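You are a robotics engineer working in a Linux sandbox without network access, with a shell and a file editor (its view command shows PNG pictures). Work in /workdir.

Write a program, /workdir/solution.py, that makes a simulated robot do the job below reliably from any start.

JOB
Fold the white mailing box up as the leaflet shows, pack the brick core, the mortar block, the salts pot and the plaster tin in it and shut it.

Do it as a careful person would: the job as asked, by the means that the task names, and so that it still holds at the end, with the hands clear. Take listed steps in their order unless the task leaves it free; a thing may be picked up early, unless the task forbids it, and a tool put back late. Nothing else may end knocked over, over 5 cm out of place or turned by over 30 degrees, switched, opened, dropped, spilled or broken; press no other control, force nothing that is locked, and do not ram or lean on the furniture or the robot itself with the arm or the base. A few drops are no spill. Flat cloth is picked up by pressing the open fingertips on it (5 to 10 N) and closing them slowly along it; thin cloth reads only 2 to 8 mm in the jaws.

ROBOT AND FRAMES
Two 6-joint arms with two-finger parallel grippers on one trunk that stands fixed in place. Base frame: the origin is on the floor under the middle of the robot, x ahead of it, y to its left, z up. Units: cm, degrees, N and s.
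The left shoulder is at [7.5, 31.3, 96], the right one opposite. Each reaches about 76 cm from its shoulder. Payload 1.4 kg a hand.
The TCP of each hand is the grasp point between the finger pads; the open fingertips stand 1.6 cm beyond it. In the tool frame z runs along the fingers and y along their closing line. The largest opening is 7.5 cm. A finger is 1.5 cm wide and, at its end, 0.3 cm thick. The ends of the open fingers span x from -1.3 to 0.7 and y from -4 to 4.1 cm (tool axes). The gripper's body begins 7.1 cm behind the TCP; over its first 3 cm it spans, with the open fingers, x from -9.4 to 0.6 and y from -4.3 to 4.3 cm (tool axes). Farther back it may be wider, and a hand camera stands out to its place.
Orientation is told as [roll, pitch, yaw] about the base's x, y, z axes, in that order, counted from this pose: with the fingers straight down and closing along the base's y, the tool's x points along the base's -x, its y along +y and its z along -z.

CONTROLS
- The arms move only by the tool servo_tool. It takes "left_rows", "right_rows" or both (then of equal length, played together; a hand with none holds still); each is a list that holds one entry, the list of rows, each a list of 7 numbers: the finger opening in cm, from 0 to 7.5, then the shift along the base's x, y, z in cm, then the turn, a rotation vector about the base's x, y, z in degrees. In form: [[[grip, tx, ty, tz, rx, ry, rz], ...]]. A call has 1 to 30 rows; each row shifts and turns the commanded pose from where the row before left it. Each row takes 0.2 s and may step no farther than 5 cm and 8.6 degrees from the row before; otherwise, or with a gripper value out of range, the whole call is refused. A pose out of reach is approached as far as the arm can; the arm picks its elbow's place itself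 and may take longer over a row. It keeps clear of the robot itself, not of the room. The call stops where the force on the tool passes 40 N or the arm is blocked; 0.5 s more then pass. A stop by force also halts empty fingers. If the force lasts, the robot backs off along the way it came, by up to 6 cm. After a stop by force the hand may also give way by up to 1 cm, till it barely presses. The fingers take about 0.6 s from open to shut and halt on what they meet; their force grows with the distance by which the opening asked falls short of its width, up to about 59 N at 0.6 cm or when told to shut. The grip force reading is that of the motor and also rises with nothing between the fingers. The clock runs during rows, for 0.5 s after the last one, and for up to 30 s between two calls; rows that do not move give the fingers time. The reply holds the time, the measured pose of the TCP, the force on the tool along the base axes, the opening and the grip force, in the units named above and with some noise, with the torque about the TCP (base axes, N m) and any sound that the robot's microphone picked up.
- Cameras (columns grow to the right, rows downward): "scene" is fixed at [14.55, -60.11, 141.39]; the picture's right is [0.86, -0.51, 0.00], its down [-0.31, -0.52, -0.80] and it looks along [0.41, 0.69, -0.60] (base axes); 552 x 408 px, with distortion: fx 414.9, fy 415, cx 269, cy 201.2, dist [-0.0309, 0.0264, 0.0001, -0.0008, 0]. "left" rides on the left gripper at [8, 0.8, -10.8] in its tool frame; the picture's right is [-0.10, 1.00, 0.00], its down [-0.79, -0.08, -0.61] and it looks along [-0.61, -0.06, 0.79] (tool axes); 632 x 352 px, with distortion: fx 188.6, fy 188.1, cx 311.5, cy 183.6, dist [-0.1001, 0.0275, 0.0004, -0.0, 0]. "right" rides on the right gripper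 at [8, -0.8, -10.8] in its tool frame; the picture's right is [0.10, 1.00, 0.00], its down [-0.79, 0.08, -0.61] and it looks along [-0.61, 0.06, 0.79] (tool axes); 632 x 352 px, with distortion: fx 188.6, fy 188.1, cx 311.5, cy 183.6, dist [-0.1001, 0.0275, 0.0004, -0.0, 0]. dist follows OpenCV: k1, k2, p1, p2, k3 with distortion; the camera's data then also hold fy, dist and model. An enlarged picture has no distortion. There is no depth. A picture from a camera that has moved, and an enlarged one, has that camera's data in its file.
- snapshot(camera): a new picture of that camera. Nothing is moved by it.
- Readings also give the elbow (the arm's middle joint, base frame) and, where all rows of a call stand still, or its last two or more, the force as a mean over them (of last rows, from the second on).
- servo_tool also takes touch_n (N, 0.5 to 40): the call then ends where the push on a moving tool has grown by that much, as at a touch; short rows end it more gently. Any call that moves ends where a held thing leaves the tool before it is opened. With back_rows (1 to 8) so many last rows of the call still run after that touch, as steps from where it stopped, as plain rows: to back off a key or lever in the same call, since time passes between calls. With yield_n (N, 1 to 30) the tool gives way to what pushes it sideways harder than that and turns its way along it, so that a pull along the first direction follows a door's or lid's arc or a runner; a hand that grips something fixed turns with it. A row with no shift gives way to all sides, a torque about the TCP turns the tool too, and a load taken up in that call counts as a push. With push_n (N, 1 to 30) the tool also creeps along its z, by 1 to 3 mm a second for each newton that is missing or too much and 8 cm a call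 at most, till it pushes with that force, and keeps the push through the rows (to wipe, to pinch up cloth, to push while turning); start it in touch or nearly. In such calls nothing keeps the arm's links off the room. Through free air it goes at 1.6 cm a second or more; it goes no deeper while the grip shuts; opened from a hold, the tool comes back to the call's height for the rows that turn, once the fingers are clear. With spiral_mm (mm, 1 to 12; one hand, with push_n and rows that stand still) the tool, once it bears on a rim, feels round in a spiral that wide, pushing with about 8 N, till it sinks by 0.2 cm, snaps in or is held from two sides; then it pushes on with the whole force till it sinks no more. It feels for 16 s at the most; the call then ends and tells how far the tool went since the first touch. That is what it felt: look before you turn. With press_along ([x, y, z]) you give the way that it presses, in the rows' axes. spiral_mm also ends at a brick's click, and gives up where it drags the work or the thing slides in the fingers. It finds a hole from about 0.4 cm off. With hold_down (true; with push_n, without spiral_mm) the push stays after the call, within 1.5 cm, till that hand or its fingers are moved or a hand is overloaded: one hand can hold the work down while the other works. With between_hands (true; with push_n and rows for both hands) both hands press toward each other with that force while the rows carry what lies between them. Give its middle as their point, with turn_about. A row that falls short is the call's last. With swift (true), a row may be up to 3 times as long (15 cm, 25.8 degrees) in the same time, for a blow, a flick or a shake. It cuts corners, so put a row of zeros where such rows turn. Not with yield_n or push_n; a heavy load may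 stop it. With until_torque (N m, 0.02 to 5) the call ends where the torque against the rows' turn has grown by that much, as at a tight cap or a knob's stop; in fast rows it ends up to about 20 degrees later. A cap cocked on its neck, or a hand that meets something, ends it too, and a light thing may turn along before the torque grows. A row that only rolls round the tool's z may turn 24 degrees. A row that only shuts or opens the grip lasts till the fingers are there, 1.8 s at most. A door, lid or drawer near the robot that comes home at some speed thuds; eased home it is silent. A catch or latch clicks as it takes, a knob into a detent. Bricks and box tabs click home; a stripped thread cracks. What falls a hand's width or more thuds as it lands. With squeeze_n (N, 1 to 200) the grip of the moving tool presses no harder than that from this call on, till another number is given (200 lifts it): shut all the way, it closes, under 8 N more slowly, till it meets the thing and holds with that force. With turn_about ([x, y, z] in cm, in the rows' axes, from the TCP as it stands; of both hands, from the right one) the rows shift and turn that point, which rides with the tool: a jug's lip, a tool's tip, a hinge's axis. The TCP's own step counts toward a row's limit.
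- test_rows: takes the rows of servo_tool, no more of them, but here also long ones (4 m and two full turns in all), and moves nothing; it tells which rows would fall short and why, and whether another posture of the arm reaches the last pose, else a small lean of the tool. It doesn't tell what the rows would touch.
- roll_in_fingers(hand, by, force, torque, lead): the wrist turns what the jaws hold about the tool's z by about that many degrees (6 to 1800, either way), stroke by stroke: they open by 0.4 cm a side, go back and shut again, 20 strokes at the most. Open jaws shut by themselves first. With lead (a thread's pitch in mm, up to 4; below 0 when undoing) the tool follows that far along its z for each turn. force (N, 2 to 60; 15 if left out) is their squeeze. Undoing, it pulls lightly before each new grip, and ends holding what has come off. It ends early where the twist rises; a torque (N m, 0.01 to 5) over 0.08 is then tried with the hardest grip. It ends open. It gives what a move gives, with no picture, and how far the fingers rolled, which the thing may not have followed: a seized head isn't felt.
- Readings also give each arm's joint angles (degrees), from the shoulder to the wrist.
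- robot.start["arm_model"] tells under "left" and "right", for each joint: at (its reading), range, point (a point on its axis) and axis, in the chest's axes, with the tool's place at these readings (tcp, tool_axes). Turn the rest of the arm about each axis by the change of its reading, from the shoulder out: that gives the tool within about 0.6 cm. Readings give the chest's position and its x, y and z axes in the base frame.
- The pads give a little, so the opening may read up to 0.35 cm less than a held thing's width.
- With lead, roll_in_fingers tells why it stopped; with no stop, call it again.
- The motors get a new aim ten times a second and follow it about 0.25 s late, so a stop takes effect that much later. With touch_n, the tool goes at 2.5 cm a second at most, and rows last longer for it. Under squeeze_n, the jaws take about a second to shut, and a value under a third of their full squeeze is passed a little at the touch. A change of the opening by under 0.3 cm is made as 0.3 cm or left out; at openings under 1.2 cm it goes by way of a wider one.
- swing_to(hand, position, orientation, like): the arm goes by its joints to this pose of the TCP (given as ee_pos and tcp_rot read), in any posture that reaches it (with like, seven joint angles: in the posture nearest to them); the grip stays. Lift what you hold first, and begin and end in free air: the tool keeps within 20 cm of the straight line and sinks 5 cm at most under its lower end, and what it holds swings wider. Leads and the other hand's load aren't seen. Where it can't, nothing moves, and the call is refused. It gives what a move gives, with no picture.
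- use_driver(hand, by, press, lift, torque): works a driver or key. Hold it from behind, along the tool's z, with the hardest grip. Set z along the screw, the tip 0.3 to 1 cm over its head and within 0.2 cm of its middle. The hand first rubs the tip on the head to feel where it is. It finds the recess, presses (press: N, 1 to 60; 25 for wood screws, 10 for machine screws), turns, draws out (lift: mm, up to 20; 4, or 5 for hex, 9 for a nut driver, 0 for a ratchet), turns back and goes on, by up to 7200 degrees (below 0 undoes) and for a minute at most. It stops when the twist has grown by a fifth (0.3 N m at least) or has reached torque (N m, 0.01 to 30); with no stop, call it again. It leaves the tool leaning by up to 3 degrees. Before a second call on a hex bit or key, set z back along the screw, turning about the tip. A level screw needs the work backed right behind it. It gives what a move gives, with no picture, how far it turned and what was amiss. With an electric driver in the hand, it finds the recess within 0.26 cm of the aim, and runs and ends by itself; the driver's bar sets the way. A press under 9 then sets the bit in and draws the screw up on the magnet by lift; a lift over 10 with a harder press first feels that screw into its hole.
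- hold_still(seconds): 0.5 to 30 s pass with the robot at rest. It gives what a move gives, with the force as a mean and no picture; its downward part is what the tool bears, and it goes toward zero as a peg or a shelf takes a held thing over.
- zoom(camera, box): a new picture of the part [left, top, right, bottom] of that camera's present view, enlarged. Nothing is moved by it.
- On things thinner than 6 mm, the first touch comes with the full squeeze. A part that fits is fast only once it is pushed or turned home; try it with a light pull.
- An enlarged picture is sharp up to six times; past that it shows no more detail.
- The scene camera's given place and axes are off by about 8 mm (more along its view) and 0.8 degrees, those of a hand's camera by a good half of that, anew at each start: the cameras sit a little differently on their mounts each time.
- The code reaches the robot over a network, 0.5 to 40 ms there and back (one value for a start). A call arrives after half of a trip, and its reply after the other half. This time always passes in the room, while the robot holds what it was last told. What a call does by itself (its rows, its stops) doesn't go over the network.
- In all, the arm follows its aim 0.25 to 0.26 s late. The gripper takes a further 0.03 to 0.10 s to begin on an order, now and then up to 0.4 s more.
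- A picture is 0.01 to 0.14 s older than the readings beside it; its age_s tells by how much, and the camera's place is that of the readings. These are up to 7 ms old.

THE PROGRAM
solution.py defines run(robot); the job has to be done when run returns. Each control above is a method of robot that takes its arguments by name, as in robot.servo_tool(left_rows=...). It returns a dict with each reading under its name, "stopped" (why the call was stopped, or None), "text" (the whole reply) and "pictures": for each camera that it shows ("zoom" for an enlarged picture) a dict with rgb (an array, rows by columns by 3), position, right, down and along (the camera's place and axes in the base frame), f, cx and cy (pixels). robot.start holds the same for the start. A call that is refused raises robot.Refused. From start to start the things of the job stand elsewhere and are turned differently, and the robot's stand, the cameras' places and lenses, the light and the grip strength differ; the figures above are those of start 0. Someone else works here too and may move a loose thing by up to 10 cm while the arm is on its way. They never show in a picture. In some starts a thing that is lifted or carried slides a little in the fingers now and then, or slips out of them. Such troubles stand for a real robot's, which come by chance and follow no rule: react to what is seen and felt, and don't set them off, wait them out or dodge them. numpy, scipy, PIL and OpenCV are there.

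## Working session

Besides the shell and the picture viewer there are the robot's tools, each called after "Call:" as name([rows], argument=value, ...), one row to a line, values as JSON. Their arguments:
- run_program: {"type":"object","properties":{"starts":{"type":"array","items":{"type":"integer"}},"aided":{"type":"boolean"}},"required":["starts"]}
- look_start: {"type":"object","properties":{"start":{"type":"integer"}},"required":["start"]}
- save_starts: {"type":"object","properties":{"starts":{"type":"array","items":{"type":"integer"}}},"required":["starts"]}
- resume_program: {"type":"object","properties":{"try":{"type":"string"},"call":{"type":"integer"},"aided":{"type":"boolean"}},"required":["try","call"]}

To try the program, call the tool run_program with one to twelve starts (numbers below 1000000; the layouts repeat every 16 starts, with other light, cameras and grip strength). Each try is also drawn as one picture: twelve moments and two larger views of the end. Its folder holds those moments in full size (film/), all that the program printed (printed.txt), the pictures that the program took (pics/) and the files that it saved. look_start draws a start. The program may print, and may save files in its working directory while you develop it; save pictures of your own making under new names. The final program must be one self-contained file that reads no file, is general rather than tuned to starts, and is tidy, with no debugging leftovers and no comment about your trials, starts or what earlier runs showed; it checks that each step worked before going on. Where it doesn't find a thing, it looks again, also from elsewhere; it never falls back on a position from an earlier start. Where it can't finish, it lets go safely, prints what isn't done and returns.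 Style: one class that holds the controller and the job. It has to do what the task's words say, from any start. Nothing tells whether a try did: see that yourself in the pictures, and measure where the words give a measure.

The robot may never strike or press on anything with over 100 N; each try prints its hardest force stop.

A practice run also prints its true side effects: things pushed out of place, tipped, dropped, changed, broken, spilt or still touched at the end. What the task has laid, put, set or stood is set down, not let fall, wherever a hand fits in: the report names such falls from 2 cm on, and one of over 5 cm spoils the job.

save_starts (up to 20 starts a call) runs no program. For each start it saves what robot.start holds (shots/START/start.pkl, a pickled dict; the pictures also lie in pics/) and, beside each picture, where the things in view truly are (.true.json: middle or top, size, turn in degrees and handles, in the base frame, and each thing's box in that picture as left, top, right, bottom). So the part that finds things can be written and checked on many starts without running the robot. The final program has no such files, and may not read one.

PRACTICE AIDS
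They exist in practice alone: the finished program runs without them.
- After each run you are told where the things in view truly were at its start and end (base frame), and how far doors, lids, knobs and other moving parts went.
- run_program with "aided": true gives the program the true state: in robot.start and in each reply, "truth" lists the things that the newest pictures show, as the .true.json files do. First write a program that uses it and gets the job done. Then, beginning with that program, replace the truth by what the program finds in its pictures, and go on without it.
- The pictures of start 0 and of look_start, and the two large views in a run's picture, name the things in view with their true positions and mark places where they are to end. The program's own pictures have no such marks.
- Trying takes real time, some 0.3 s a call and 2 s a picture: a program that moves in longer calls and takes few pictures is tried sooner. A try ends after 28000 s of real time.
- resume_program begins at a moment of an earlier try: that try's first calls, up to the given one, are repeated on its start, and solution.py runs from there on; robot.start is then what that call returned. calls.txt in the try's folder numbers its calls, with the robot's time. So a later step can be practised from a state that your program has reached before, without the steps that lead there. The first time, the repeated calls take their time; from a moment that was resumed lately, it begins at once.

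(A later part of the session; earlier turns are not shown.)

```bash
cd /workdir; cat src/d_ways.py
```

```text
    # ------------------------------------------------------------ families of hand paths

    def angle(self, name):
        return self.box[CREASE[name]]

    def on_card(self, name, u, v, box=None):
        R, origin = box_frames(self.box if box is None else box)
        return origin[NAMES.index(name)] + apply(R[NAMES.index(name)], vec(u, v, HALF))

    def hinge(self, name, box=None):
        """A crease's middle, its direction, and the panel's outward and inner directions at any angle."""
        box = (self.box if box is None else box).copy()
        box[CREASE[name]] = 0
        R, origin = (part[NAMES.index(name)] for part in box_frames(box))
        out, up = R @ (*PANELS[name].outward, 0), R[:, 2]
        return (origin + R @ (*PANELS[name].hinge, 0), np.cross(up, out),
                lambda a: times(cos(a), out) + times(sin(a), up),
                lambda a: times(cos(a), up) - times(sin(a), out))

    def pressing(self, us, vs, force, brace=(0, 0)):
        """Press the box's floor down on the table with the open fingertips, braced against a push along it."""
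        def build(a):
            R = turn(UP, a["heading"]) @ DOWN @ turn(Y, a["lean"])
            p = self.on_card("base", a["u"], a["v"]) - TIP * R[..., 2] + times(0.65 * np.abs(R[..., 2, 0]), UP)
            back = unit(2 * UP - R[..., 2])
            ways = [Way(p + 7.5 * back, R, 6.0), Way(p + 0.8 * back, R, 6.0, step=2, touch=("base",)),
                    Way(p, R, 6.0, times(a["effort"], push), step=0.6, touch=("base",))]
            return ways, (a["lean"] / 70) ** 2 + 8 * (1 - a["effort"])

        push = turn(UP, self.box[5]) @ (*brace, -force)
        return build, dict(u=us, v=vs, heading=(-180, 180), lean=(-45, 28), effort=(0.8, 1))

    def dragging(self, stages):
        """Take the flat card through these states with the open fingertips. It goes two thirds as far as they do."""
        press, ranges = self.pressing((-3, 3), (1, 7), 5.5)

        def build(a):
            (hover, close, down), dislike = press(dict(a, effort=1))
            boxes = stages()
            shifts = [1.5 * (box[:3] - boxes[0][:3]) for box in boxes[1:]]
            pull = down.force + 2.5 * unit(shifts[-1])
            ways = [down._replace(p=down.p + shift, force=pull, step=1, box=box) for shift, box in zip(shifts, boxes[1:])]
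            ways += [way._replace(p=way.p + shifts[-1], box=boxes[-1]) for way in (down, close._replace(step=0.5), hover)]
            return [hover, close, down] + ways, dislike

        return build, {name: span for name, span in ranges.items() if name != "effort"}

    def chain(self, name):
        """The widths of the panels from a wall's crease to its free edge, and their slopes against the first."""
        if name == "front":
            return np.array([5.48, 0.63, 5.32]), np.cumsum([0, self.angle("top"), self.angle("inner")])
        return np.array([5.47]), np.zeros(1)

    def prying(self, side, push):
        """Lift a wall off the table by the friction of one fingertip against its edge."""
        def build(a):
            middle, along, out, inner = self.hinge(side)

            def way(t, beyond=0.0, rise=0.0, lifting=0.0, share=0.0, **more):
                aim = 84 + 0.6 * t
                facing = axes(np.cross(inner(aim), -out(aim)), inner(aim), -out(aim)) @ turn(Y, a["slant"])
                p = middle + times(a["place"], along) + (5.47 + beyond) * out(t)
                p = p + times(0.65 * np.abs(sin(a["slant"])) - HALF + 0.03 + rise, inner(t))
                return Way(p - apply(facing, (0, -2, TIP)), facing @ turn(UP, 180 * (a["flip"] > 0)), 4,
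                           lifting * inner(t) - push * share * out(t), **more)

            ways = [way(0, 0.6, 5), way(0, 0.6, 0.7, step=2), way(0, 0.6, 0, -5, step=0.3),
                    way(0, 0.6, 0, -5, 0.6), way(0, 0, 0, -3, 1, step=0.25)]
            ways += [way(t, 0, 0, 4.5 * min(t / 15, 1), np.interp(t, (25, 45), (1, 0.7)), step=0.8,
                         box=self.folded(**{side: t}), touch=NAMES) for t in np.linspace(0, 50, 7)[1:]]
            ways += [ways[-1]._replace(p=ways[-1].p + 1.0 * out(50), force=NONE)]
            ways += [ways[-1]._replace(p=ways[-1].p + 2 * out(50) + 3 * UP, step=2)]
            return ways, (a["slant"] / 24) ** 2 + (a["place"] / 12) ** 2

        return build, dict(place=(-4.5, 4.5), slant=(-29, 29), flip=(-1, 1))

    def pushing(self, name, places, angle, moment, deep=2.0, last_depth=2.0):
        """Fold a raised wall on: the shut fingers lift its edge and then slide down behind it."""
        def build(a):
            middle, along, out, inner = self.hinge(name)
            first, (spans, bends) = self.angle(name), self.chain(name)
            radius, ahead = length(spans @ out(bends)), atan(spans @ sin(bends), spans @ cos(bends))
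            twist = turn(Y, a["slant"]) @ turn(UP, a["spin"])
            flat = np.abs(cos(a["spin"]))
            ways = []
            plain = min(angle, 135)
            for t in [*np.linspace(first, plain, 3 + int((plain - first) / 10)), *np.arange(angle, plain, -4)[::-1]]:
                chord, slope = t + ahead, t + bends[-1]
                aim = 90 - a["lean"] + a["follow"] * (t - first) / (angle - first)
                R = axes(np.cross(inner(aim), -out(aim)), inner(aim), -out(aim)) @ twist
                steep = aim + 10 * flat - slope
                lowest = 0.65 * np.abs(R[..., 2, 0]) + 0.3 * np.abs(R[..., 2, 1])
                room = np.clip(radius * sin(min(first + ahead, 60)) - 0.5, 0.6, deep)
                depth = np.interp(steep, (-5, 25), (last_depth, room))
                depth = np.minimum(depth, radius * sin(min(chord, 60)) - 0.1 - lowest)
                touching = np.maximum(aim, slope)
                proud = 0.65 * np.abs(dot(R[..., 0], inner(touching))) + 0.3 * np.abs(dot(R[..., 1], inner(touching)))
                tip = middle + times(a["place"], along) + radius * out(chord) - times(depth, out(touching))
                tip = tip - times(HALF + proud + 0.12 * depth * flat * (steep > 5), inner(touching))
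                bite = np.tan(np.radians(np.clip(steep - 25, 0, 60)))
                lever = radius - depth * (steep < 0)
                force = times(moment * np.interp(t, (45, 90, 135, 155), (1, 0.72, 0.72, 3.2)) / lever,
                              inner(chord) - times(bite + np.interp(t, (55, 85, 135, 152), (0, 0.15, 0.25, 0.2)), out(chord)))
                riding = {n: -3 * max(t - 136, 0) for n in NAMES if "ear" in n and PANELS[n].parent == name and t > 135}
                ways.append(Way(tip - TIP * R[..., 2], R, 0, force, step=0.7, box=self.folded(**{name: t}, **riding),
                                touch=(name, "top", "inner")[:len(spans)], loose=times(steep < 5, out(slope))))
            clear = ways[0]._replace(p=ways[0].p + 1.0 * out(0), force=NONE, step=2)
            ways = [clear._replace(p=clear.p - 5 * clear.R[..., 2], touch=()), clear, ways[0]._replace(force=NONE)] + ways
            sprung = max(0.55 * angle, first)
            back = min(ways[3:], key=lambda way: abs(way.box[CREASE[name]] - sprung))
            ways.append(back._replace(p=back.p - 0.7 * inner(sprung) + 0.7 * UP, force=NONE, step=1))
            ways.append(ways[-1]._replace(p=ways[-1].p + 5 * UP, step=2.5))
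            heel = dot(apply(R, (-0.7, 0, -0.7)), inner(angle))
            return ways, ((a["slant"] / 70) ** 2 + ((a["lean"] - 25) / 45) ** 2 + ((aim - 100) / 70) ** 2
                          + ((a["place"] - np.mean(places)) / 15) ** 2 + (angle > 120) * unease(-8 * (heel + 0.35)))

        return build, dict(place=places, slant=(-45, 45), spin=(-10, 190), lean=(-10, 35), follow=(-20, 50))

    def gripping(self, name, us, vs, headings, stages, force=NONE, wide=4.0, spare=()):
        """Pinch a panel and take it through these states of the box. The heading is the fingers' on the flat card."""
        def build(a):
            boxes = stages()
            z = vec(cos(a["heading"]), sin(a["heading"]), 0)
            y = times(np.sign(a["flip"] + 1e-9), UP)
            grasp, at = axes(np.cross(y, z), y, z), vec(a["u"], a["v"], 0) - TIP * z

            def way(box, gap, back=0.0, **more):
                R, origin = (part[NAMES.index(name)] for part in box_frames(box))
                return Way(origin + apply(R, at - back * z), R @ grasp, gap, box=box, touch=(name,) + spare, **more)

            ways = [way(boxes[0], wide, 6.5), way(boxes[0], wide, step=1.5), way(boxes[0], 0, step=1)]
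            ways += [way(box, 0, force=force, step=1.5) for box in boxes[1:]]
            ways += [way(boxes[-1], 0), way(boxes[-1], 2.5, step=1), way(boxes[-1], 2.5, 6.5, step=2)]
            return ways, ((a["heading"] - np.mean(headings)) / 70) ** 2 + ((a["u"] - np.mean(us)) / 10) ** 2

        return build, dict(u=us, v=vs, heading=headings, flip=(-1, 1))

    def handling(self, stages, force=NONE):
        """Take the tray through these states by its double wall."""
        return self.gripping("front", (-5, 5), (-10.2, -10.2), (55, 125), stages, force, spare=("top", "inner"))

    def towing(self, side, stages):
        """Take the box through these states by a side wall."""
        s = PANELS[side].outward[0]
        return self.gripping(side, (13.2 * s, 13.2 * s), (-4, 4), (55 + 90 * s, 125 + 90 * s), stages)

    def clamping(self):
        """Hold the tray down by its double wall."""
        build, ranges = self.handling(lambda: [self.box] * 2, -8 * UP)

        def hold(a):
            ways, dislike = build(a)
            return ways[:4], dislike

        return hold, ranges

    def tipped(self, crease, angle):
        """States of the box as a crease is bent by tipping the tray up about it and setting it down again."""
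        def state(by, bent):
            box = self.folded(**{crease: max(by, bent)})
            box[3] -= by * PANELS[crease].outward[1]
            box[:3] += self.hinge(crease)[0] - self.hinge(crease, box)[0]
            return box

        return ([state(t, self.angle(crease)) for t in np.linspace(0, angle, 9)]
                + [state(t, 0.55 * angle) for t in np.linspace(angle, 0, 5)[1:]])

    def bowing(self, side):
        """Tip the tray forward by the front end of a side wall."""
        s = PANELS[side].outward[0]
        return self.gripping(side, sorted((12.0 * s, 12.4 * s)), (-5.5, -4), sorted((90 + 75 * s, 90 + 135 * s)),
                             lambda: self.tipped("front", 56), -11 * UP)

    def winging(self, name, raised, angle=160):
        """Roll a wing over on to the lid, which is held higher by so much."""
        def stages():
            first, back, flap = max(self.angle(name), 25), self.angle("back"), self.angle("flap")
            boxes = [self.folded(**{name: first})]
            boxes += [self.folded(back=back + raised, flap=flap + min(0, 120 - t), **{name: t})
                      for t in [*np.linspace(first, angle, 6), 120, 94]]
            return boxes + [self.folded(back=back + 4, **{name: 94})]

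        s = PANELS[name].outward[0]
        return self.gripping(name, sorted((13.6 * s, 13.9 * s)), (23.4, 23.9), (-125 - 15 * s, -55 - 15 * s), stages,
                             wide=6.5, spare=("flap", "lid"))

    def flapping(self, raised, angle=113):
        """Bend the flap only so far that it will still press against the front wall from inside."""
        def stages():
            back = self.angle("back")
            first, last = self.box, self.folded(back=back + raised, flap=angle)
            return [first + t * (last - first) for t in np.linspace(0, 1, 7)] + [
                self.folded(back=back + by, flap=t) for by, t in ((raised, 85), (9, 69), (-1, 67))]

        return self.gripping("flap", (-6, 6), (30, 30.4), (-145, -35), stages)

    def viewing(self, hand, target, heights, shunned=()):
        """Hold the camera over a point, with the wrist unlike it was before."""
        def build(a):
            R = turn(vec(a["about x"], a["about y"], 0)) @ turn(UP, a["heading"]) @ DOWN
            p = target + vec(a["x"], a["y"] * np.sign(MOUNT[hand][1]), a["z"])
            at, axis = self.camera_mount[hand]
            facing = dot(apply(R, unit(axis[:, 2] - 0.25 * axis[:, 1])), unit(target - p - apply(R, at)))
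            joints = arm_joints(hand, p, R)
            alike = sum(np.exp(-length((joints[..., 3:] - wrist) / (25, 25, 60)) ** 2 / 2) for wrist in shunned)
            return [Way(p, R, self.now[hand].gap)], alike + 3 * (1 - facing) + np.maximum(42 - joints[..., 2], 0) / 10

        return build, {"x": (-14, 6), "y": (-5, 16), "z": heights, "about x": (-35, 35), "about y": (-35, 35),
                       "heading": (-180, 180)}

    def carrying(self, name, spot):
        """Take a sample from where it is and set it down on this spot of the box's floor."""
        place, heading = self.places[name], self.headings[name]

        def build(a):
            askew = ((a["heading"] - heading + 45) % 90 - 45) * (name in SQUARE)
            wide = SIZES[name][0] * (cos(askew) + np.abs(sin(askew))) + 1.4
            R = turn(UP, a["heading"]) @ DOWN @ turn(Y, a["lean"])
            turned = turn(UP, a["turn"]) @ R
            take = np.append(place[:2], TABLE + 2.0) + 0 * R[..., 2]
            at = vec(spot[0] + a["u"], spot[1] + a["v"])
            put = self.on_card("base", at[..., 0], at[..., 1]) + 2.0 * UP
            ways = [Way(take + 4 * UP - 3 * R[..., 2], R, OPEN), Way(take, R, OPEN, step=1.5, touch=(name,)),
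                    Way(take, R, 0, touch=(name,)), Way(take + 3 * UP, R, 0, step=1.5, touch=(name,))]
            ways = [way._replace(fixed=True) for way in ways]
            ways += [Way(put + 7 * UP, turned, 0), Way(put + 1 * UP, turned, wide, step=1.5),
                     Way(put, turned, wide, -3 * UP, step=0.5), Way(put + 8 * UP, turned, wide, step=2)]
            return ways, ((a["lean"] / 50) ** 2 + (a["turn"] / 300) ** 2 + (askew / 15) ** 2 + (a["u"] ** 2 + a["v"] ** 2) / 4
                          + sum(unease(3 * (length(at - other) - 5.2)) for other in self.packed.values()))

        return build, dict(heading=(-180, 180), lean=(-50, 35), turn=(-150, 150), u=(-0.6, 0.6), v=(-0.4, 0.8))

    def rocking(self, a):
        """The fingers astride the top of the double wall, pinching it and rocked inwards, and raised clear of it."""
        middle, along, out, inner = self.hinge("front")
        tip = middle + times(a["place"], along) + 3.7 * out(90) + 0.3 * inner(90)

        def way(aim, gap, rise=0.0, **more):
            R = axes(np.cross(inner(aim), -out(aim)), inner(aim), -out(aim)) @ turn(Y, a["slant"])
            return Way(tip + rise * UP - TIP * R[..., 2], R @ turn(UP, 180 * (a["flip"] > 0)), gap,
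                       box=self.folded(front=90, top=84, inner=96), touch=("front", "top", "inner"), **more)

        return [way(90, 1.3, step=0.8), way(120, 0, force=-10 * UP, step=0.5, alone=True), way(90, 3, 5, step=2)]

    def seating(self):
        """Take hold of a double wall whose tabs aren't home."""
        def build(a):
            astride, rocked, clear = self.rocking(a)
            ways = [clear, astride._replace(gap=2.2), astride, rocked, clear]
            return ways, (a["slant"] / 30) ** 2 + (a["place"] / 6) ** 2

        return build, dict(place=(-4, 4), slant=(-25, 25), flip=(-1, 1))

    def swinging(self, ear, angle):
        """Pinch an ear from above and swing it in about its upright crease."""
        def stages():
            first = self.angle(ear)
            return [self.box] + [self.folded(**{ear: t, side: 89}) for t in [*np.linspace(first, angle, 8), 120, 88]]

        side = PANELS[ear].parent
        s, t = PANELS[side].outward[0], PANELS[ear].outward[1]
        return self.gripping(ear, (13.4 * s, 13.4 * s), sorted((10.9 * t, 11.6 * t)), (55 + 90 * s, 125 + 90 * s), stages,
                             wide=5.0, spare=(side,))

    def poking(self, name, angle):
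        """Push an ear in with the shut fingers, low down, so that its wall hardly gives. It reaches farther than a pinch."""
        def build(a):
            middle, along, out, inner = self.hinge(name)
            first = self.box[CREASE[name]]
            along = along * np.sign(along[2])
            finger = BALLS[FROM_TIP < 4.3, 1:4] - (0, 0, TIP)
            ways, dislike = [], 3 + (a["about x"] ** 2 + a["about y"] ** 2) / 60 ** 2
            for t in np.linspace(first, angle, 10):
                heading = a["heading"] + a["follow"] * (t - first) * np.cross(out(0), inner(0))[2]
                R = turn(vec(a["about x"], a["about y"], 0)) @ turn(UP, heading) @ DOWN
                facing = unit(inner(t) * (1, 1, 0))
                proud = dot(apply(R[..., None, :, :], finger), facing) + RADIUS[FROM_TIP < 4.3]
                shank, proud = proud.max(-1), proud[..., finger[:, 2] > -1.2].max(-1)
                dislike = dislike + np.maximum(shank - 1.1, 0) / 4 + (t < 55) * np.maximum(shank - proud - 0.1, 0)
                p = middle - np.interp(t, (50, 90), (1.85, 1.3)) * along + 4.4 * out(t) - times(proud + HALF, facing)
                ways.append(Way(p - TIP * R[..., 2], R, 0, np.interp(t, (30, 90), (1.7, 1.1)) * facing, step=0.9,
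                                box=self.folded(**{name: t}), touch=(name,)))
            clear = ways[0]._replace(p=ways[0].p - (1.4 + 4 * length(along[:2])) * unit(inner(first) * (1, 1, 0)),
                                     force=NONE, step=2, touch=())
            ways = [clear._replace(p=clear.p + 5.5 * UP), clear] + ways
            back = min(ways[2:], key=lambda way: abs(way.box[CREASE[name]] - 0.6 * angle))
            ways.append(back._replace(p=back.p - 1.2 * inner(0.6 * angle), force=NONE, step=1))
            ways.append(ways[-1]._replace(p=ways[-1].p + 5.5 * UP, step=2.5))
            return ways, dislike

        return build, {"about x": (-35, 35), "about y": (-35, 35), "heading": (-180, 180), "follow": (0, 0.8)}

    def rolling(self):
        """Tip the inner wall over with one finger and squeeze it home against the other, right down at the floor."""
        def build(a):
            middle, along, out, inner = self.hinge("front")
            first, bent = self.angle("front"), self.angle("top") + self.angle("inner")
            foot = middle + times(a["place"], along)

            def way(tip, finger, aim, gap, force, front, top, t):
                facing = axes(np.cross(inner(aim), -out(aim)), inner(aim), -out(aim)) @ turn(Y, a["slant"])
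                return Way(tip - apply(facing, (0, finger * gap / 2, TIP)), facing @ turn(UP, 180 * (a["flip"] > 0)), gap, force,
                           step=0.6, box=self.folded(front=front, top=top, inner=t - top), touch=("front", "top", "inner"))

            # A wall that already overhangs the ears is first stood up from behind, or it would drag them along.
            overhangs = bent > 80
            if overhangs:
                ways = [way(foot + 3.9 * out(front) - 0.25 * inner(front), -1, aim, gap, force * inner(front), front,
                            self.angle("top"), bent)
                        for front, aim, gap, force in ((first, 57, OPEN, 0.5), (first / 2 + 44, 60, OPEN, 2), (89, 65, 6.2, 3.5))]
                clear = ways[0]._replace(p=ways[0].p - 0.7 * inner(first), force=NONE, step=2)
                hover, stages = clear.p + 6 * out(first), [(89, bent + 4, 3)]
            else:
                ways, stages = [], [(first, bent, 0.5), (first / 2 + 43, bent + 2, 1)]
            stages += [stage for stage in ((92, 8, 2), (94, 25, 3.3), (93, 45, 3.5), (91, 65, 3.5), (89, 80, 4), (88, 88, 4.5),
                                           (88, 100, 5.5), (88, 112, 6), (88, 122, 6), (89, 132, 6), (90, 145, 6), (90, 157, 6),
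                                           (90, 180, 6)) if stage[1] > bent + 5]
            for front, t, force in stages:
                top = min(0.8 * t, 85)
                crest = foot + 5.48 * out(front) + 0.63 * out(front + top)
                reach = np.interp(t, (112, 145, 157, 180), (3.8, 5.2, 5.3, 4.9))
                tip = crest + reach * out(front + t) - (HALF + 0.3 * max(cos(t), 0)) * inner(front + t)
                slack = np.interp(t, (120, 160), (0.3 if overhangs else 1.0, 0))
                ways.append(way(tip + times(0.65 * np.abs(sin(a["slant"])) * sin(min(t, 90)), UP), 1,
                                90 - np.interp(t, (0, 80), (1, 0)) * (a["lean"] - 24) - np.interp(t, (80, 122, 132, 157), (24, 22, 19, 0)),
                                0.9 + reach * sin(t) + slack if overhangs or t > 115 else OPEN,
                                force * inner(min(front + t + 13 * (t > 75), 197)), front, top, t))
            if not overhangs:
                clear = ways[0]._replace(p=ways[0].p + 2.5 * out(0), force=NONE, step=2)
                hover = clear.p + 4 * UP
            ways = [clear._replace(p=hover, touch=()), clear] + ways + self.rocking(a)
            return ways, (a["slant"] / 28) ** 2 + ((a["lean"] - 25) / 40) ** 2 + (a["place"] / 10) ** 2

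        return build, dict(place=(-5, 5), slant=(-30, 30), flip=(-1, 1), lean=(10, 35))

    def shutting_stages(self):
        """States of the box as the lid is swept over (9), the flap tucked in (8) and the lid pressed home (3)."""
        back, lid, flap = map(self.angle, ("back", "lid", "flap"))
        stages = [(t, lid, flap) for t in np.linspace(back, 90, 5)]
        stages += [(90, t, flap) for t in (*np.linspace(lid, 60, 5)[1:], 60, 60, 60)]
        stages += [(90, *stage) for stage in ((60, flap + 15), (59, 100), (60, 116), (69, 114), (77, 110))]
        stages += [(90, 80, 96), (90, 86, 92), (90, 91, 90)]
        return [self.folded(back=back, lid=lid, flap=flap) for back, lid, flap in stages]

    def closing(self):
        """Sweep the lid over with one finger and press it home, while the other finger backs the box."""
        def build(a):
            boxes = self.shutting_stages()
            along, out, inner = self.hinge("back")[1:]
            first = self.angle("back") + self.angle("lid")
            # A lid whose crease is bent already is pushed lower down, or it would come over before the back wall.
            bent = self.angle("lid") > 10
            start = 10.5 if bent else np.clip((19.8 * sin(min(first, 60)) - 1) / 0.85, 1, 5)
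            ways = []
            for i, box in enumerate(boxes):
                t = box[CREASE["back"]] + box[CREASE["lid"]]
                depth = np.interp(t, (first, first + 25), (0, -0.8)) + np.interp(i, (4, 7), (start, 9.6))
                aim = np.interp(t, (30, 70), (1, 0)) * (38 - a["lean"]) + np.interp(i, (6, 8, 9, 10, 14, 19), (52, 74, 74, 52, 52, 64))
                aim = np.minimum(aim, t - 38) if bent else aim
                facing = axes(np.cross(inner(aim), -out(aim)), inner(aim), -out(aim)) @ turn(Y, a["slant"])
                touching = np.maximum(t, aim + 11)
                tip = self.on_card("lid", a["place"], 27.46, box) - HALF * inner(t) - times(depth, out(touching))
                proud = 0.65 * np.abs(sin(a["slant"])) * sin(touching - aim) + 0.3 * np.abs(cos(touching - aim))
                tip = tip - times(HALF + proud, inner(touching))
                behind = (self.on_card("back", 0, 12, box) - tip) @ out(0) + 0.35 + 0.4 * np.abs(sin(a["slant"]))
                gap = 0 if i < 9 else OPEN if i < 11 else behind / sin(aim)
                ways.append(Way(tip - apply(facing, vec(0, gap / 2, TIP)), facing @ turn(UP, 180 * (a["flip"] > 0)), gap,
                                np.interp(t, (90, 135, 152, 168, 181), (1.2, 2, 2.5, 4.5, 9)) * inner(t)
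                                - np.interp(i, (11, 14, 17, 19), (0, 2, 2, 0)) * out(0), step=1,
                                box=box, touch=("lid", "flap", "back", "back ear+", "back ear-")))
            clear = ways[0]._replace(p=ways[0].p + 1.5 * out(0), force=NONE, step=2)
            ways = [clear._replace(p=clear.p - 7 * clear.R[..., 2]), clear, ways[0]._replace(force=NONE)] + ways
            ways.append(ways[-1]._replace(p=ways[-1].p + 1 * UP + 0.7 * out(0), force=NONE, step=0.25))
            ways.append(ways[-1]._replace(p=ways[-1].p + 6 * UP + 5 * out(0), step=2))
            return ways, (a["slant"] / 40) ** 2 + ((a["lean"] - 45) / 30) ** 2 + (a["place"] / 5) ** 2

        return build, dict(place=(-4, 4), slant=(-30, 30), flip=(-1, 1), lean=(35, 55))

    def tucking(self):
        """Keep the box from sliding while its lid is swept over, then push the flap in behind the front wall."""
        def build(a):
            boxes = self.shutting_stages()
            middle, along, out, inner = self.hinge("front")
            aim = a["aim"]
            R = axes(np.cross(inner(aim), -out(aim)), inner(aim), -out(aim)) @ turn(Y, a["slant"])
            R = R @ turn(UP, 180 * (a["flip"] > 0))

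            def against(point, normal, box, room=0.0, force=NONE, **more):
                proud = np.abs(normal @ R) @ (0.65, 0.3, 0)
                return Way(point + times(2 * HALF + proud + room, normal) - TIP * R[..., 2], R, 0, force,
                           box=box, touch=("front", "inner", "top", "flap"), **more)

            def on_flap(box, *more):
                trailing = box.copy()
                trailing[CREASE["lid"]] -= np.clip(box[CREASE["back"]] + box[CREASE["lid"]] - 150, 0, 4)
                root, low = (self.on_card("flap", 0, v, trailing) for v in (27.46, 30.5))
                share = np.clip((root[2] - TABLE - 6.9) / (root[2] - low[2]), 0.2, 1)
                normal = -box_frames(trailing)[0][NAMES.index("flap")][:, 2]
                return against(root + share * (low - root) + self.on_card("base", a["place"], 0) - self.on_card("base", 0, 0), normal, box, *more, step=0.6)

            wall = self.on_card("front", a["place"], -9.7)
            ways = [against(wall + 6 * UP, out(0), None, 2), against(wall, out(0), None, 1.5, step=2)]
            ways += [against(wall, out(0), box, step=0.4) for box in boxes[:1] + boxes[:9]]
            ways += [against(wall + 4 * UP, out(0), boxes[9], 3.5, step=2), on_flap(boxes[10], 1.5), on_flap(boxes[11])]
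            ways += [on_flap(box, 0, -force * out(0)) for box, force in zip(boxes[12:18], (1.5, 3, 3.5, 3.5, 3.5, 2))]
            ways += [against(wall + 6 * UP, out(0), box, room, step=1) for box, room in zip(boxes[18:], (1.5, 3))]
            ways += [ways[-1], ways[-1]._replace(p=ways[-1].p + 3 * UP, step=2)]
            return ways, (a["place"] / 4) ** 2 + (a["slant"] / 60) ** 2 + ((aim - 63) / 15) ** 2

        return build, dict(place=(-3, 3), aim=(55, 68), slant=(-40, 40), flip=(-1, 1))
```

```bash
cd /workdir; head -c 29000 src/e_job.py
```

```text
    # ------------------------------------------------------------ carrying them out

    def note(self, *a):
        pass

    def park(self, hand):
        """Take the arm aside, and farther if it is the one that stands in front of the scene camera."""
        side = np.sign(MOUNT[hand][1])
        R = turn(UP, side * (75 if side * self.robot.start["pictures"]["scene"]["position"][1] > 0 else 22))
        place = MOUNT[hand] + R @ (23, 0, 4)
        if length(place - self.now[hand].p) > 0.5:
            self.travel(hand, Way(place, R @ DOWN, self.now[hand].gap))

    def let_go(self):
        for hand in HANDS:
            ways, self.retreat[hand] = self.retreat[hand], []
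            if ways:
                with suppress(Setback):
                    self.follow({hand: ways})

    def approach(self, hand, ways):
        """Go to the first of these ways, with the other hand clear of all of them."""
        other = OTHER[hand]
        idle = [self.now[other]._replace(box=way.box, touch=()) for way in ways]
        if not self.retreat[other] and (self.judge(other, idle, 1)[0] > 1.5 or self.crowding(
                self.judge(hand, ways, 1)[1], self.present_balls(other)).max() > 0.5):
            self.park(other)
        self.travel(hand, ways[0])

    @staticmethod
    def ways(plan, hand):
        return plan.roles[hand][0](plan.settings[hand])[0]

    def best_plan(self, works, help=None, may_slide=False):
        plans = [self.choose({hand: work, **({OTHER[hand]: help} if help else {})}, may_slide)
                 for work in works for hand in HANDS]
        plans.sort(key=lambda plan: plan.cost)
        if plans[0].cost > 6 and not may_slide:
            plans = [self.choose(plan.roles, like=plan, count=800) for plan in plans[:2] if plan.cost < 60] or plans
        return min(plans, key=lambda plan: plan.cost)

    def arrange(self, works, help=None, may_slide=True):
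        """Plan a step. Where it is awkward, first slide the box to a better place."""
        plan = self.best_plan(works, help)
        self.note("plan", plan)
        if may_slide and plan.cost > 4.5:
            elsewhere = self.best_plan(works, help, True)
            self.note("else", elsewhere)
            if elsewhere.cost < plan.cost - 1.5:
                self.slide(*elsewhere.slide.values())
                plan = self.choose(elsewhere.roles, like=elsewhere)
                self.note("then", plan)
        if plan.cost > 15:
            raise Setback("the hands can't get there")
        self.tried.append({(hand, name): value for hand, each in plan.settings.items() for name, value in each.items()})
        return plan

    def press(self, holder, ways):
        """Hold the box down till let_go, as hard as the force reading allows."""
        force = ways[-1].force
        self.follow({holder: ways[1:-1] + [ways[-1]._replace(force=0.6 * force)]})
        if self.miss(holder)[2] > 1.3 or length(self.miss(holder)) > 2.2:
            self.withdraw(holder)
            raise Setback("the holding hand has landed on something else")
        spare = FIRM - length(np.array(self.reading[holder + "_wrist_force"]))
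        self.follow({holder: [ways[-1]._replace(force=force * min(1, 0.6 + spare / length(force)))]})
        self.retreat[holder] = [ways[1]._replace(step=0.2 if ways[1].gap > 5 else 1), ways[0]]
        self.doubt(0.2, 0.5)

    def team_up(self, works, hold=None, may_slide=True):
        """Have one hand hold the box, if need be, and the other wait over its work. Gives that hand and its ways."""
        plan = self.arrange(works, hold, may_slide)
        hand = next(iter(plan.roles))
        if hold:
            holder = OTHER[hand]
            self.approach(holder, self.ways(plan, holder))
            self.look((holder,))
            self.press(holder, self.ways(plan, holder))
        self.approach(hand, self.ways(plan, hand))
        self.look()
        return hand, self.ways(plan, hand)

    def touch_on(self, hand, ways):
        """All ways begin with a hover, a place close by the work and the first touch."""
        self.follow({hand: ways[1:2]})
        self.settle(hand)
        self.follow({hand: ways[2:3]})

    def leave(self, hand, ways, dwell=0):
        """A crease that is held for a while springs back less."""
        if dwell:
            self.call("hold_still", seconds=dwell)
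        self.follow({hand: ways})
        self.let_go()

    def play(self, hand, ways, *stops, dwell=0):
        """Follow the ways in a few goes."""
        self.touch_on(hand, ways)
        for a, b in zip((3,) + stops, stops + (-2,)):
            self.follow({hand: ways[a:b]})
        self.leave(hand, ways[-2:], dwell)

    def pry(self, hand, ways):
        """Press a fingertip against an edge till it pushes just as meant, then lift without a pause."""
        self.touch_on(hand, ways)
        self.follow({hand: ways[3:4]})
        extra = NONE
        for _ in range(3):
            self.follow({hand: [self.bearable(hand, ways[4]._replace(force=ways[4].force + extra))]})
            wrong = (self.felt(hand) - ways[4].force) * (1, 1, 0)
            if length(wrong) < 0.6:
                break
            extra = np.clip(extra - wrong, -2.5, 2.5)
        self.follow({hand: [way._replace(force=way.force + extra) for way in ways[5:-2]]})
        self.leave(hand, ways[-2:], 8)

    def bend(self, hand, ways, dwell=0):
        """Follow the ways as hard as it takes."""
        self.touch_on(hand, ways)
        self.push_on({hand: ways[3:-2]})
        self.leave(hand, ways[-2:], dwell)

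    def twist(self, hand, ways, peak, dwell):
        """Follow the ways of a pinch, with a pause at one of them."""
        self.touch_on(hand, ways)
        self.held[hand] = "card"
        for way in ways[3:peak + 1]:
            self.follow({hand: [way]})
        if dwell:
            self.call("hold_still", seconds=dwell)
        if ways[peak + 1:-2]:
            self.follow({hand: ways[peak + 1:-2]})
        self.held[hand] = None
        self.leave(hand, ways[-2:])

    def push_on(self, paths):
        """Play the ways one by one, pushing harder where the fingertips fall behind."""
        extra = {hand: NONE for hand in paths}
        stages = [dict(zip(paths, ways)) for ways in zip(*paths.values())]
        while stages:
            stage = stages.pop(0)
            for _ in range(3):
                self.follow({hand: [self.bearable(hand, way._replace(force=way.force + extra[hand]))]
                             for hand, way in stage.items()})
                worst = 0
                for hand, way in stage.items():
                    short = -self.miss(hand)
                    if dot(short, unit(way.force)) < -0.9 and len(paths) == 1:
                        # The card has given way with a jerk: go on from where that has brought the fingers.
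                        tip = way.p + TIP * way.R[:, 2] - short
                        apart = [length(later[hand].p + TIP * later[hand].R[:, 2] - tip) for later in stages]
                        stages = stages[np.argmin(apart):] if stages else []
                        extra[hand] = NONE
                        continue
                    short -= way.loose * np.clip(dot(short, way.loose), -0.3, 0.8)
                    more = 0.85 * extra[hand] + np.clip(short, -1.5, 1.5) * (1.0, 1.0, 3.0)
                    extra[hand] = more * min(1, 1 / (length(more / (5, 5, 16)) + 1e-9))
                    worst = max(worst, length(short * (1, 1, 1.5)))
                if worst < (0.8 if stages else 0.45):
                    break
            if worst > 2.7 or max(length(np.array(self.reading[hand + "_wrist_force"])) for hand in paths) > FIRM:
                for hand in paths:
                    self.withdraw(hand)
                raise Setback("the card didn't move as it should")

    def withdraw(self, hand):
        """Stop pushing and draw the fingers back."""
        p, R = self.true_pose(hand)
        gap = self.reading[hand + "_finger_gap"]
        gap = OPEN if gap > 0.5 else 2.5 if gap > 0.15 else 0.0
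        self.follow({hand: [Way(p, R, gap, step=1), Way(p + 7 * unit(UP - R[:, 2]), R, gap, step=1.5)]})

    # ------------------------------------------------------------ the steps

    def views(self):
        """Pictures of the table, one by one: the scene camera's, and then from the hands held over its parts."""
        yield self.photograph("scene")
        for x, y in ((40, 8), (40, 35), (58, 35)):
            for hand in HANDS:
                with suppress(Setback):
                    self.view(hand, vec(x, y * np.sign(MOUNT[hand][1]), TABLE), (18, 26))
                    yield self.photograph(hand)

    def view(self, hand, target, heights):
        self.approach(hand, self.ways(self.choose({hand: self.viewing(hand, target, heights)}, count=120), hand))

    def peer(self, panels, attempt):
        """Hold a hand's camera over some panels and take the other arm out of the way."""
        middle = edges_of(self.box)[panels[EDGE_OWNER]].mean(0)
        hand = HANDS[(attempt + int(middle[1] > 0)) % 2]
        with suppress(Setback):
            self.park(OTHER[hand])
            self.view(hand, middle, (10, 18))

    def calibrate(self, hand):
        """Look at the flat card from varied postures."""
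        ways, wrists = [], []
        for _ in range(6):
            family = self.viewing(hand, self.on_card("base", 0, 4), (8, 16), wrists)
            ways += self.ways(self.choose({hand: family}, count=120), hand)
            wrists.append(arm_joints(hand, *ways[-1][:2])[3:])
        for i in np.argsort([wrist[2] for wrist in wrists]):
            with suppress(Setback):
                self.approach(hand, [ways[i]._replace(gap=0.0)])
                self.look((hand,))

    def find_samples(self, names):
        """Look till these samples are found. Gives those that weren't."""
        for picture in self.views():
            names = [name for name in names if not self.find_sample(picture, name)]
            if not names:
                break
        return names

    def stand_clear(self):
        for hand in HANDS:
            with suppress(Setback):
                self.park(hand)

    def survey(self):
        self.stand_clear()
        for what, find in (("card", self.find_card), ("leaflet", self.find_leaflet)):
            if not any(find(picture) for picture in self.views()):
                raise Unfinished("the %s can't be found" % what)
        for hand in HANDS:
            self.calibrate(hand)
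            self.stand_clear()
        self.find_samples(SIZES)

    def doubled(self):
        """Whether the inner wall is down."""
        return self.angle("front") > 75 and self.angle("top") + self.angle("inner") >= 150

    def flat(self):
        """Whether no wall stands that the box can be taken by."""
        return max(map(self.angle, EARS)) <= 55

    def handles(self, stages):
        """The ways in which the box can be taken through these states."""
        if self.doubled():
            return [self.handling(stages)]
        return [self.towing(side, stages) for side in EARS if self.angle(side) > 55] or [self.dragging(stages)]

    def slide(self, x, y, angle):
        """Shift and turn the box on the table."""
        goal = self.box[POSE] + (x, y, angle)

        def stages():
            boxes = np.tile(self.box, (5, 1))
            boxes[:, POSE] = np.linspace(self.box[POSE], goal, 5)
            return list(boxes)

        self.twist(*self.team_up(self.handles(stages), may_slide=False), 6, 0)
        self.box[POSE] = goal
        self.doubt(1.5 + self.flat(), 4)
        self.check()

    def raise_side(self, side):
        s = PANELS[side].outward[0]
        us = sorted((s, -5.5 * s))
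        if self.angle(side) < 13:
            harder = 0.6 * ((self.tries["raise_side", side] - 1) % 4)
            with self.folding(**{side: 25}):
                hold = self.pressing(us, (-3.5, 3.5), 25, ((2.5 + harder) * s, 0))
                self.pry(*self.team_up([self.prying(side, 9.3 + harder)], hold))
        if self.angle(side) >= 13:
            with self.folding(**{side: 91}, **{ear: -25 for ear in EARS[side]}):
                work = self.pushing(side, (-5, 5), 153 if self.angle(side) < 70 else 157, 18, 2.0, 1.3)
                self.bend(*self.team_up([work], self.pressing(us, (-3.5, 3.5), 24)), dwell=12)

    def fold_ear(self, ear):
        with self.folding(**{ear: 88, PANELS[ear].parent: 88}):
            hand, ways = self.team_up([self.swinging(ear, 149), self.poking(ear, 148)], self.pressing((-6, 6), (-17, 23), 12))
            if ways[0].gap:
                self.twist(hand, ways, 10, 12)
            else:
                self.bend(hand, ways, 12)

    def square_side(self, side):
        with self.folding(**{side: 88}):
            self.play(*self.team_up([self.pushing(side, (-5, 5), 95, 18)], self.pressing((-6, 6), (-5, 5), 15)))

    def raise_front(self, front):
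        if self.angle(front) < 12:
            with self.folding(front=29):
                self.twist(*self.team_up([self.bowing(side) for side in EARS]), 10, 10)
        if self.angle(front) >= 9:
            with self.folding(front=52, top=self.angle("top") + 2, inner=self.angle("inner") + 1):
                work = self.pushing(front, (-2, 2), 100, 26, 4.5, 4.5)
                self.bend(*self.team_up([work], self.pressing((-3, 3), (0, 4), 19)), dwell=10)

    def seat(self, hand, astride, rocked, clear):
        """Till the tabs click, pinch the double wall and rock, which shears the inner wall down into its slots."""
        for _ in range(3):
            if self.clicks >= 2:
                break
            self.follow({hand: [self.now[hand]._replace(gap=astride.gap, force=NONE, step=1), astride]})
            self.follow({hand: [astride._replace(gap=0)]})
            self.let_go()
            if self.crowding(self.judge(hand, [rocked], 1)[1], self.present_balls(OTHER[hand])).max() > 0.5:
                self.park(OTHER[hand])
            self.follow({hand: [rocked._replace(p=astride.p, R=astride.R), rocked]})
            self.note("rock", self.reading[hand + "_finger_gap"], self.reading[hand + "_grip_force"])
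        gap = clear.gap if self.clicks >= 2 else OPEN
        self.leave(hand, [self.now[hand]._replace(gap=gap, force=NONE, step=1), clear._replace(gap=gap)])

    def roll(self, hand, ways):
        """Roll the inner wall over and pinch it shut."""
        self.touch_on(hand, ways)
        self.push_on({hand: ways[3:-1]})
        for _ in range(4):
            self.follow({hand: [ways[-1]._replace(gap=1.9), ways[-1]._replace(gap=0)]})
            self.call("hold_still", seconds=1)
            self.note("gap", self.reading[hand + "_finger_gap"], self.reading[hand + "_grip_force"])
            if self.reading[hand + "_finger_gap"] < 0.95:
                return
        self.withdraw(hand)
        raise Setback("the inner wall doesn't close")

    def roll_front(self, _):
        sides = {side: self.angle(side) for side in EARS}
        sprung = [dict(sides, front=55, top=top, inner=inner) for top, inner in ((33, 4), (35, 72), (54, 33))]
        with self.folding(*sprung, inner=105, top=75, front=90, **sides):
            if self.doubled():
                hand, ways = self.team_up([self.seating()])
                self.touch_on(hand, ways)
            else:
                hand, ways = self.team_up([self.rolling()], self.pressing((-3, 3), (2, 5), 16))
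                self.roll(hand, ways[:-3])
            self.seat(hand, *ways[-3:])

    def raise_back(self, back):
        with self.folding(back=31):
            self.twist(*self.team_up([self.handling(lambda: self.tipped(back, 75), -2 * UP)]), 10, 10)

    def fold_wing(self, wing):
        with self.folding(**{wing: 92, "back": self.angle("back"), "flap": self.angle("flap")}):
            works = [self.winging(wing, raised) for raised in (4, 24)]
            self.twist(*self.team_up(works, self.pressing((-6, 6), (-4.5, -1), 15)), 8, 12)

    def fold_flap(self, flap):
        with self.folding(flap=67, back=self.angle("back")):
            self.twist(*self.team_up([self.flapping(raised) for raised in (-11, 1)], self.clamping()), 8, 10)

    def pick_up(self, name):
        """Go over a sample till it is seen to be where it was thought, and take it."""
        for _ in range(4):
            free = [spot for spot in SPOTS if all(length(spot - other) > 3 for other in self.packed.values())]
            plan = self.arrange([self.carrying(name, spot) for spot in free])
            hand = next(iter(plan.roles))
            self.approach(hand, self.ways(plan, hand))
            planned = self.places.pop(name)
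            if not any(self.find_sample(self.photograph(camera), name, planned, (12, 12))
                       for camera in (hand, OTHER[hand], "scene")):
                raise Setback("the %s isn't there" % name)
            if length(self.places[name] - planned) < 2:
                break
        else:
            raise Setback("the %s keeps moving" % name)
        middle = self.ways(plan, hand)[6].p
        spot = min(free, key=lambda spot: length(self.on_card("base", *spot) - middle))
        self.load = self.choose({hand: self.carrying(name, spot)}, like=plan)
        ways = self.ways(self.load, hand)
        self.travel(hand, ways[0])
        self.settle(hand, 0.25)
        self.follow({hand: ways[1:2]})
        del self.places[name]
        if self.miss(hand)[2] < 1.3:
            self.settle(hand, 0.25)
            self.follow({hand: ways[2:3]}, squeeze_n=GENTLE)
        if abs(self.reading[hand + "_finger_gap"] - SIZES[name][0]) > 1:
            self.follow({hand: ways[1::-1]}, squeeze_n=FULL)
            raise Setback("the %s isn't in the fingers as it should be" % name)
        self.held[hand] = name
        self.follow({hand: ways[3:4]})

    def on_floor(self, point):
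        """A point's u and v on the floor of the box."""
        return ((point - self.box[:3]) @ turn(UP, self.box[5]))[..., :2]

    def pack(self, name):
        if name not in self.held.values():
            if name not in self.places and self.find_samples([name]):
                raise Setback("the %s can't be found" % name)
            if (np.abs(self.on_floor(self.places[name]) - (0, 1)) < (6.6, 3.3)).all():
                self.packed[name] = self.on_floor(self.places.pop(name))
                return
            self.pick_up(name)
        hand = next(iter(self.load.roles))
        self.travel(hand, self.ways(self.load, hand)[4])
        self.doubt(0.5, 2)
        self.look()
        ways = self.ways(self.load, hand)
        self.follow({hand: [way._replace(gap=0) for way in ways[4:7]]})
        still_held, self.held[hand] = self.holds(hand), None
        self.follow({hand: [ways[6]._replace(force=NONE, step=1)]}, squeeze_n=FULL)
        self.follow({hand: ways[7:]})
        if still_held:
            self.packed[name] = self.on_floor(ways[6].p)
        self.check()

    def close_lid(self, plan):
        hand, other = plan.roles
        self.approach(other, self.ways(plan, other))
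        self.travel(hand, self.ways(plan, hand)[0])
        self.look()
        ways = {each: self.ways(plan, each) for each in HANDS}
        for each in (other, hand):
            self.touch_on(each, ways[each])
        self.push_on({hand: ways[hand][3:12]})
        self.follow({hand: ways[hand][12:15]})
        self.follow({other: ways[other][12:14]})
        self.settle(other)
        self.push_on({each: ways[each][14:-2] for each in HANDS})
        self.leave(hand, ways[hand][-2:], 8)
        self.leave(other, ways[other][-2:])

    def shut(self, _):
        with self.folding(lid=93, back=88, flap=86):
            self.close_lid(self.arrange([self.closing()], self.tucking()))

    # ------------------------------------------------------------ the job

    def steps_left(self):
        """The steps of the leaflet that are still to be done or have come undone, each with what it is done to."""
        def add_folds(step, names, good, enough):
            """A fold that was good when its turn came, or has been tried twice, only needs to be good enough."""
            if not steps:
                self.passed |= {(step, name) for name in names if self.angle(name) >= good or self.tries[step, name] >= 2}
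            steps.extend((step, name) for name in names if self.angle(name) < (enough if (step, name) in self.passed else good))

        if self.angle("back") + self.angle("lid") > 170:
            return []
        steps = []
        if not self.doubled():
            sides = sorted(EARS, key=lambda side: abs(self.hinge(side)[0][0] - 37))
            add_folds("raise_side", [side for side in sides if max(map(self.angle, EARS[side])) < 45], 87, 70)
            add_folds("fold_ear", EARS["side+"] + EARS["side-"], 78, 68)
            add_folds("square_side", [side for side in sides if self.tries["square_side", side] < 5], 86, 80)
            add_folds("raise_front", ["front"], 40, 30)
        if self.clicks < 2 and not (self.doubled() and self.tries["roll_front", "inner"] > 6):
            steps += [("roll_front", "inner")]
        add_folds("raise_back", ["back"], 22, 15)
        add_folds("fold_wing", ["wing+", "wing-"], 91, 84)
        add_folds("fold_flap", ["flap"], 56, 48)
        return steps + [("pack", name) for name in SIZES if name not in self.packed] + [("shut", "lid")]

    def attempt(self, step, name):
        """Try a step in a way that hasn't been tried before."""
        self.tries[step, name] += 1
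        if self.tries[step, name] > 10:
            raise Unfinished("ten tries at a step have failed")
        self.note("try", step, name)
        if self.tries[step, name] == 1:
            self.margins.clear()
        self.tried = self.plans.setdefault((step, name), [])
        self.shunned = list(self.tried)
        try:
            getattr(self, step)(name)
        except Setback as setback:
            self.note("setback", setback)
            self.let_go()
            self.check()

    def give_up(self):
        """Put back a sample that is still in the fingers, and take the hands away."""
        self.let_go()
        for hand in HANDS:
            if self.held[hand] in SIZES:
                ways = self.ways(self.load, hand)
                with suppress(Setback):
                    self.travel(hand, ways[3])
                    self.follow({hand: [ways[2]._replace(step=1)] + ways[1::-1]})
                self.held[hand] = None

    def do_job(self):
        try:
            self.survey()
            while self.steps_left():
                self.attempt(*self.steps_left()[0])
                if not self.steps_left():
                    self.stand_clear()
                    self.check({"lid": 93, "back": 88})
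        except (Unfinished, self.robot.Refused) as reason:
            left = ", ".join("%s (%s)" % (step.replace("_", " "), name) for step, name in self.steps_left())
            print("Stopped, since %s. Not done: %s." % (reason, left))
            self.give_up()
        self.stand_clear()


def run(robot):
    BoxPacker(robot).do_job()
```

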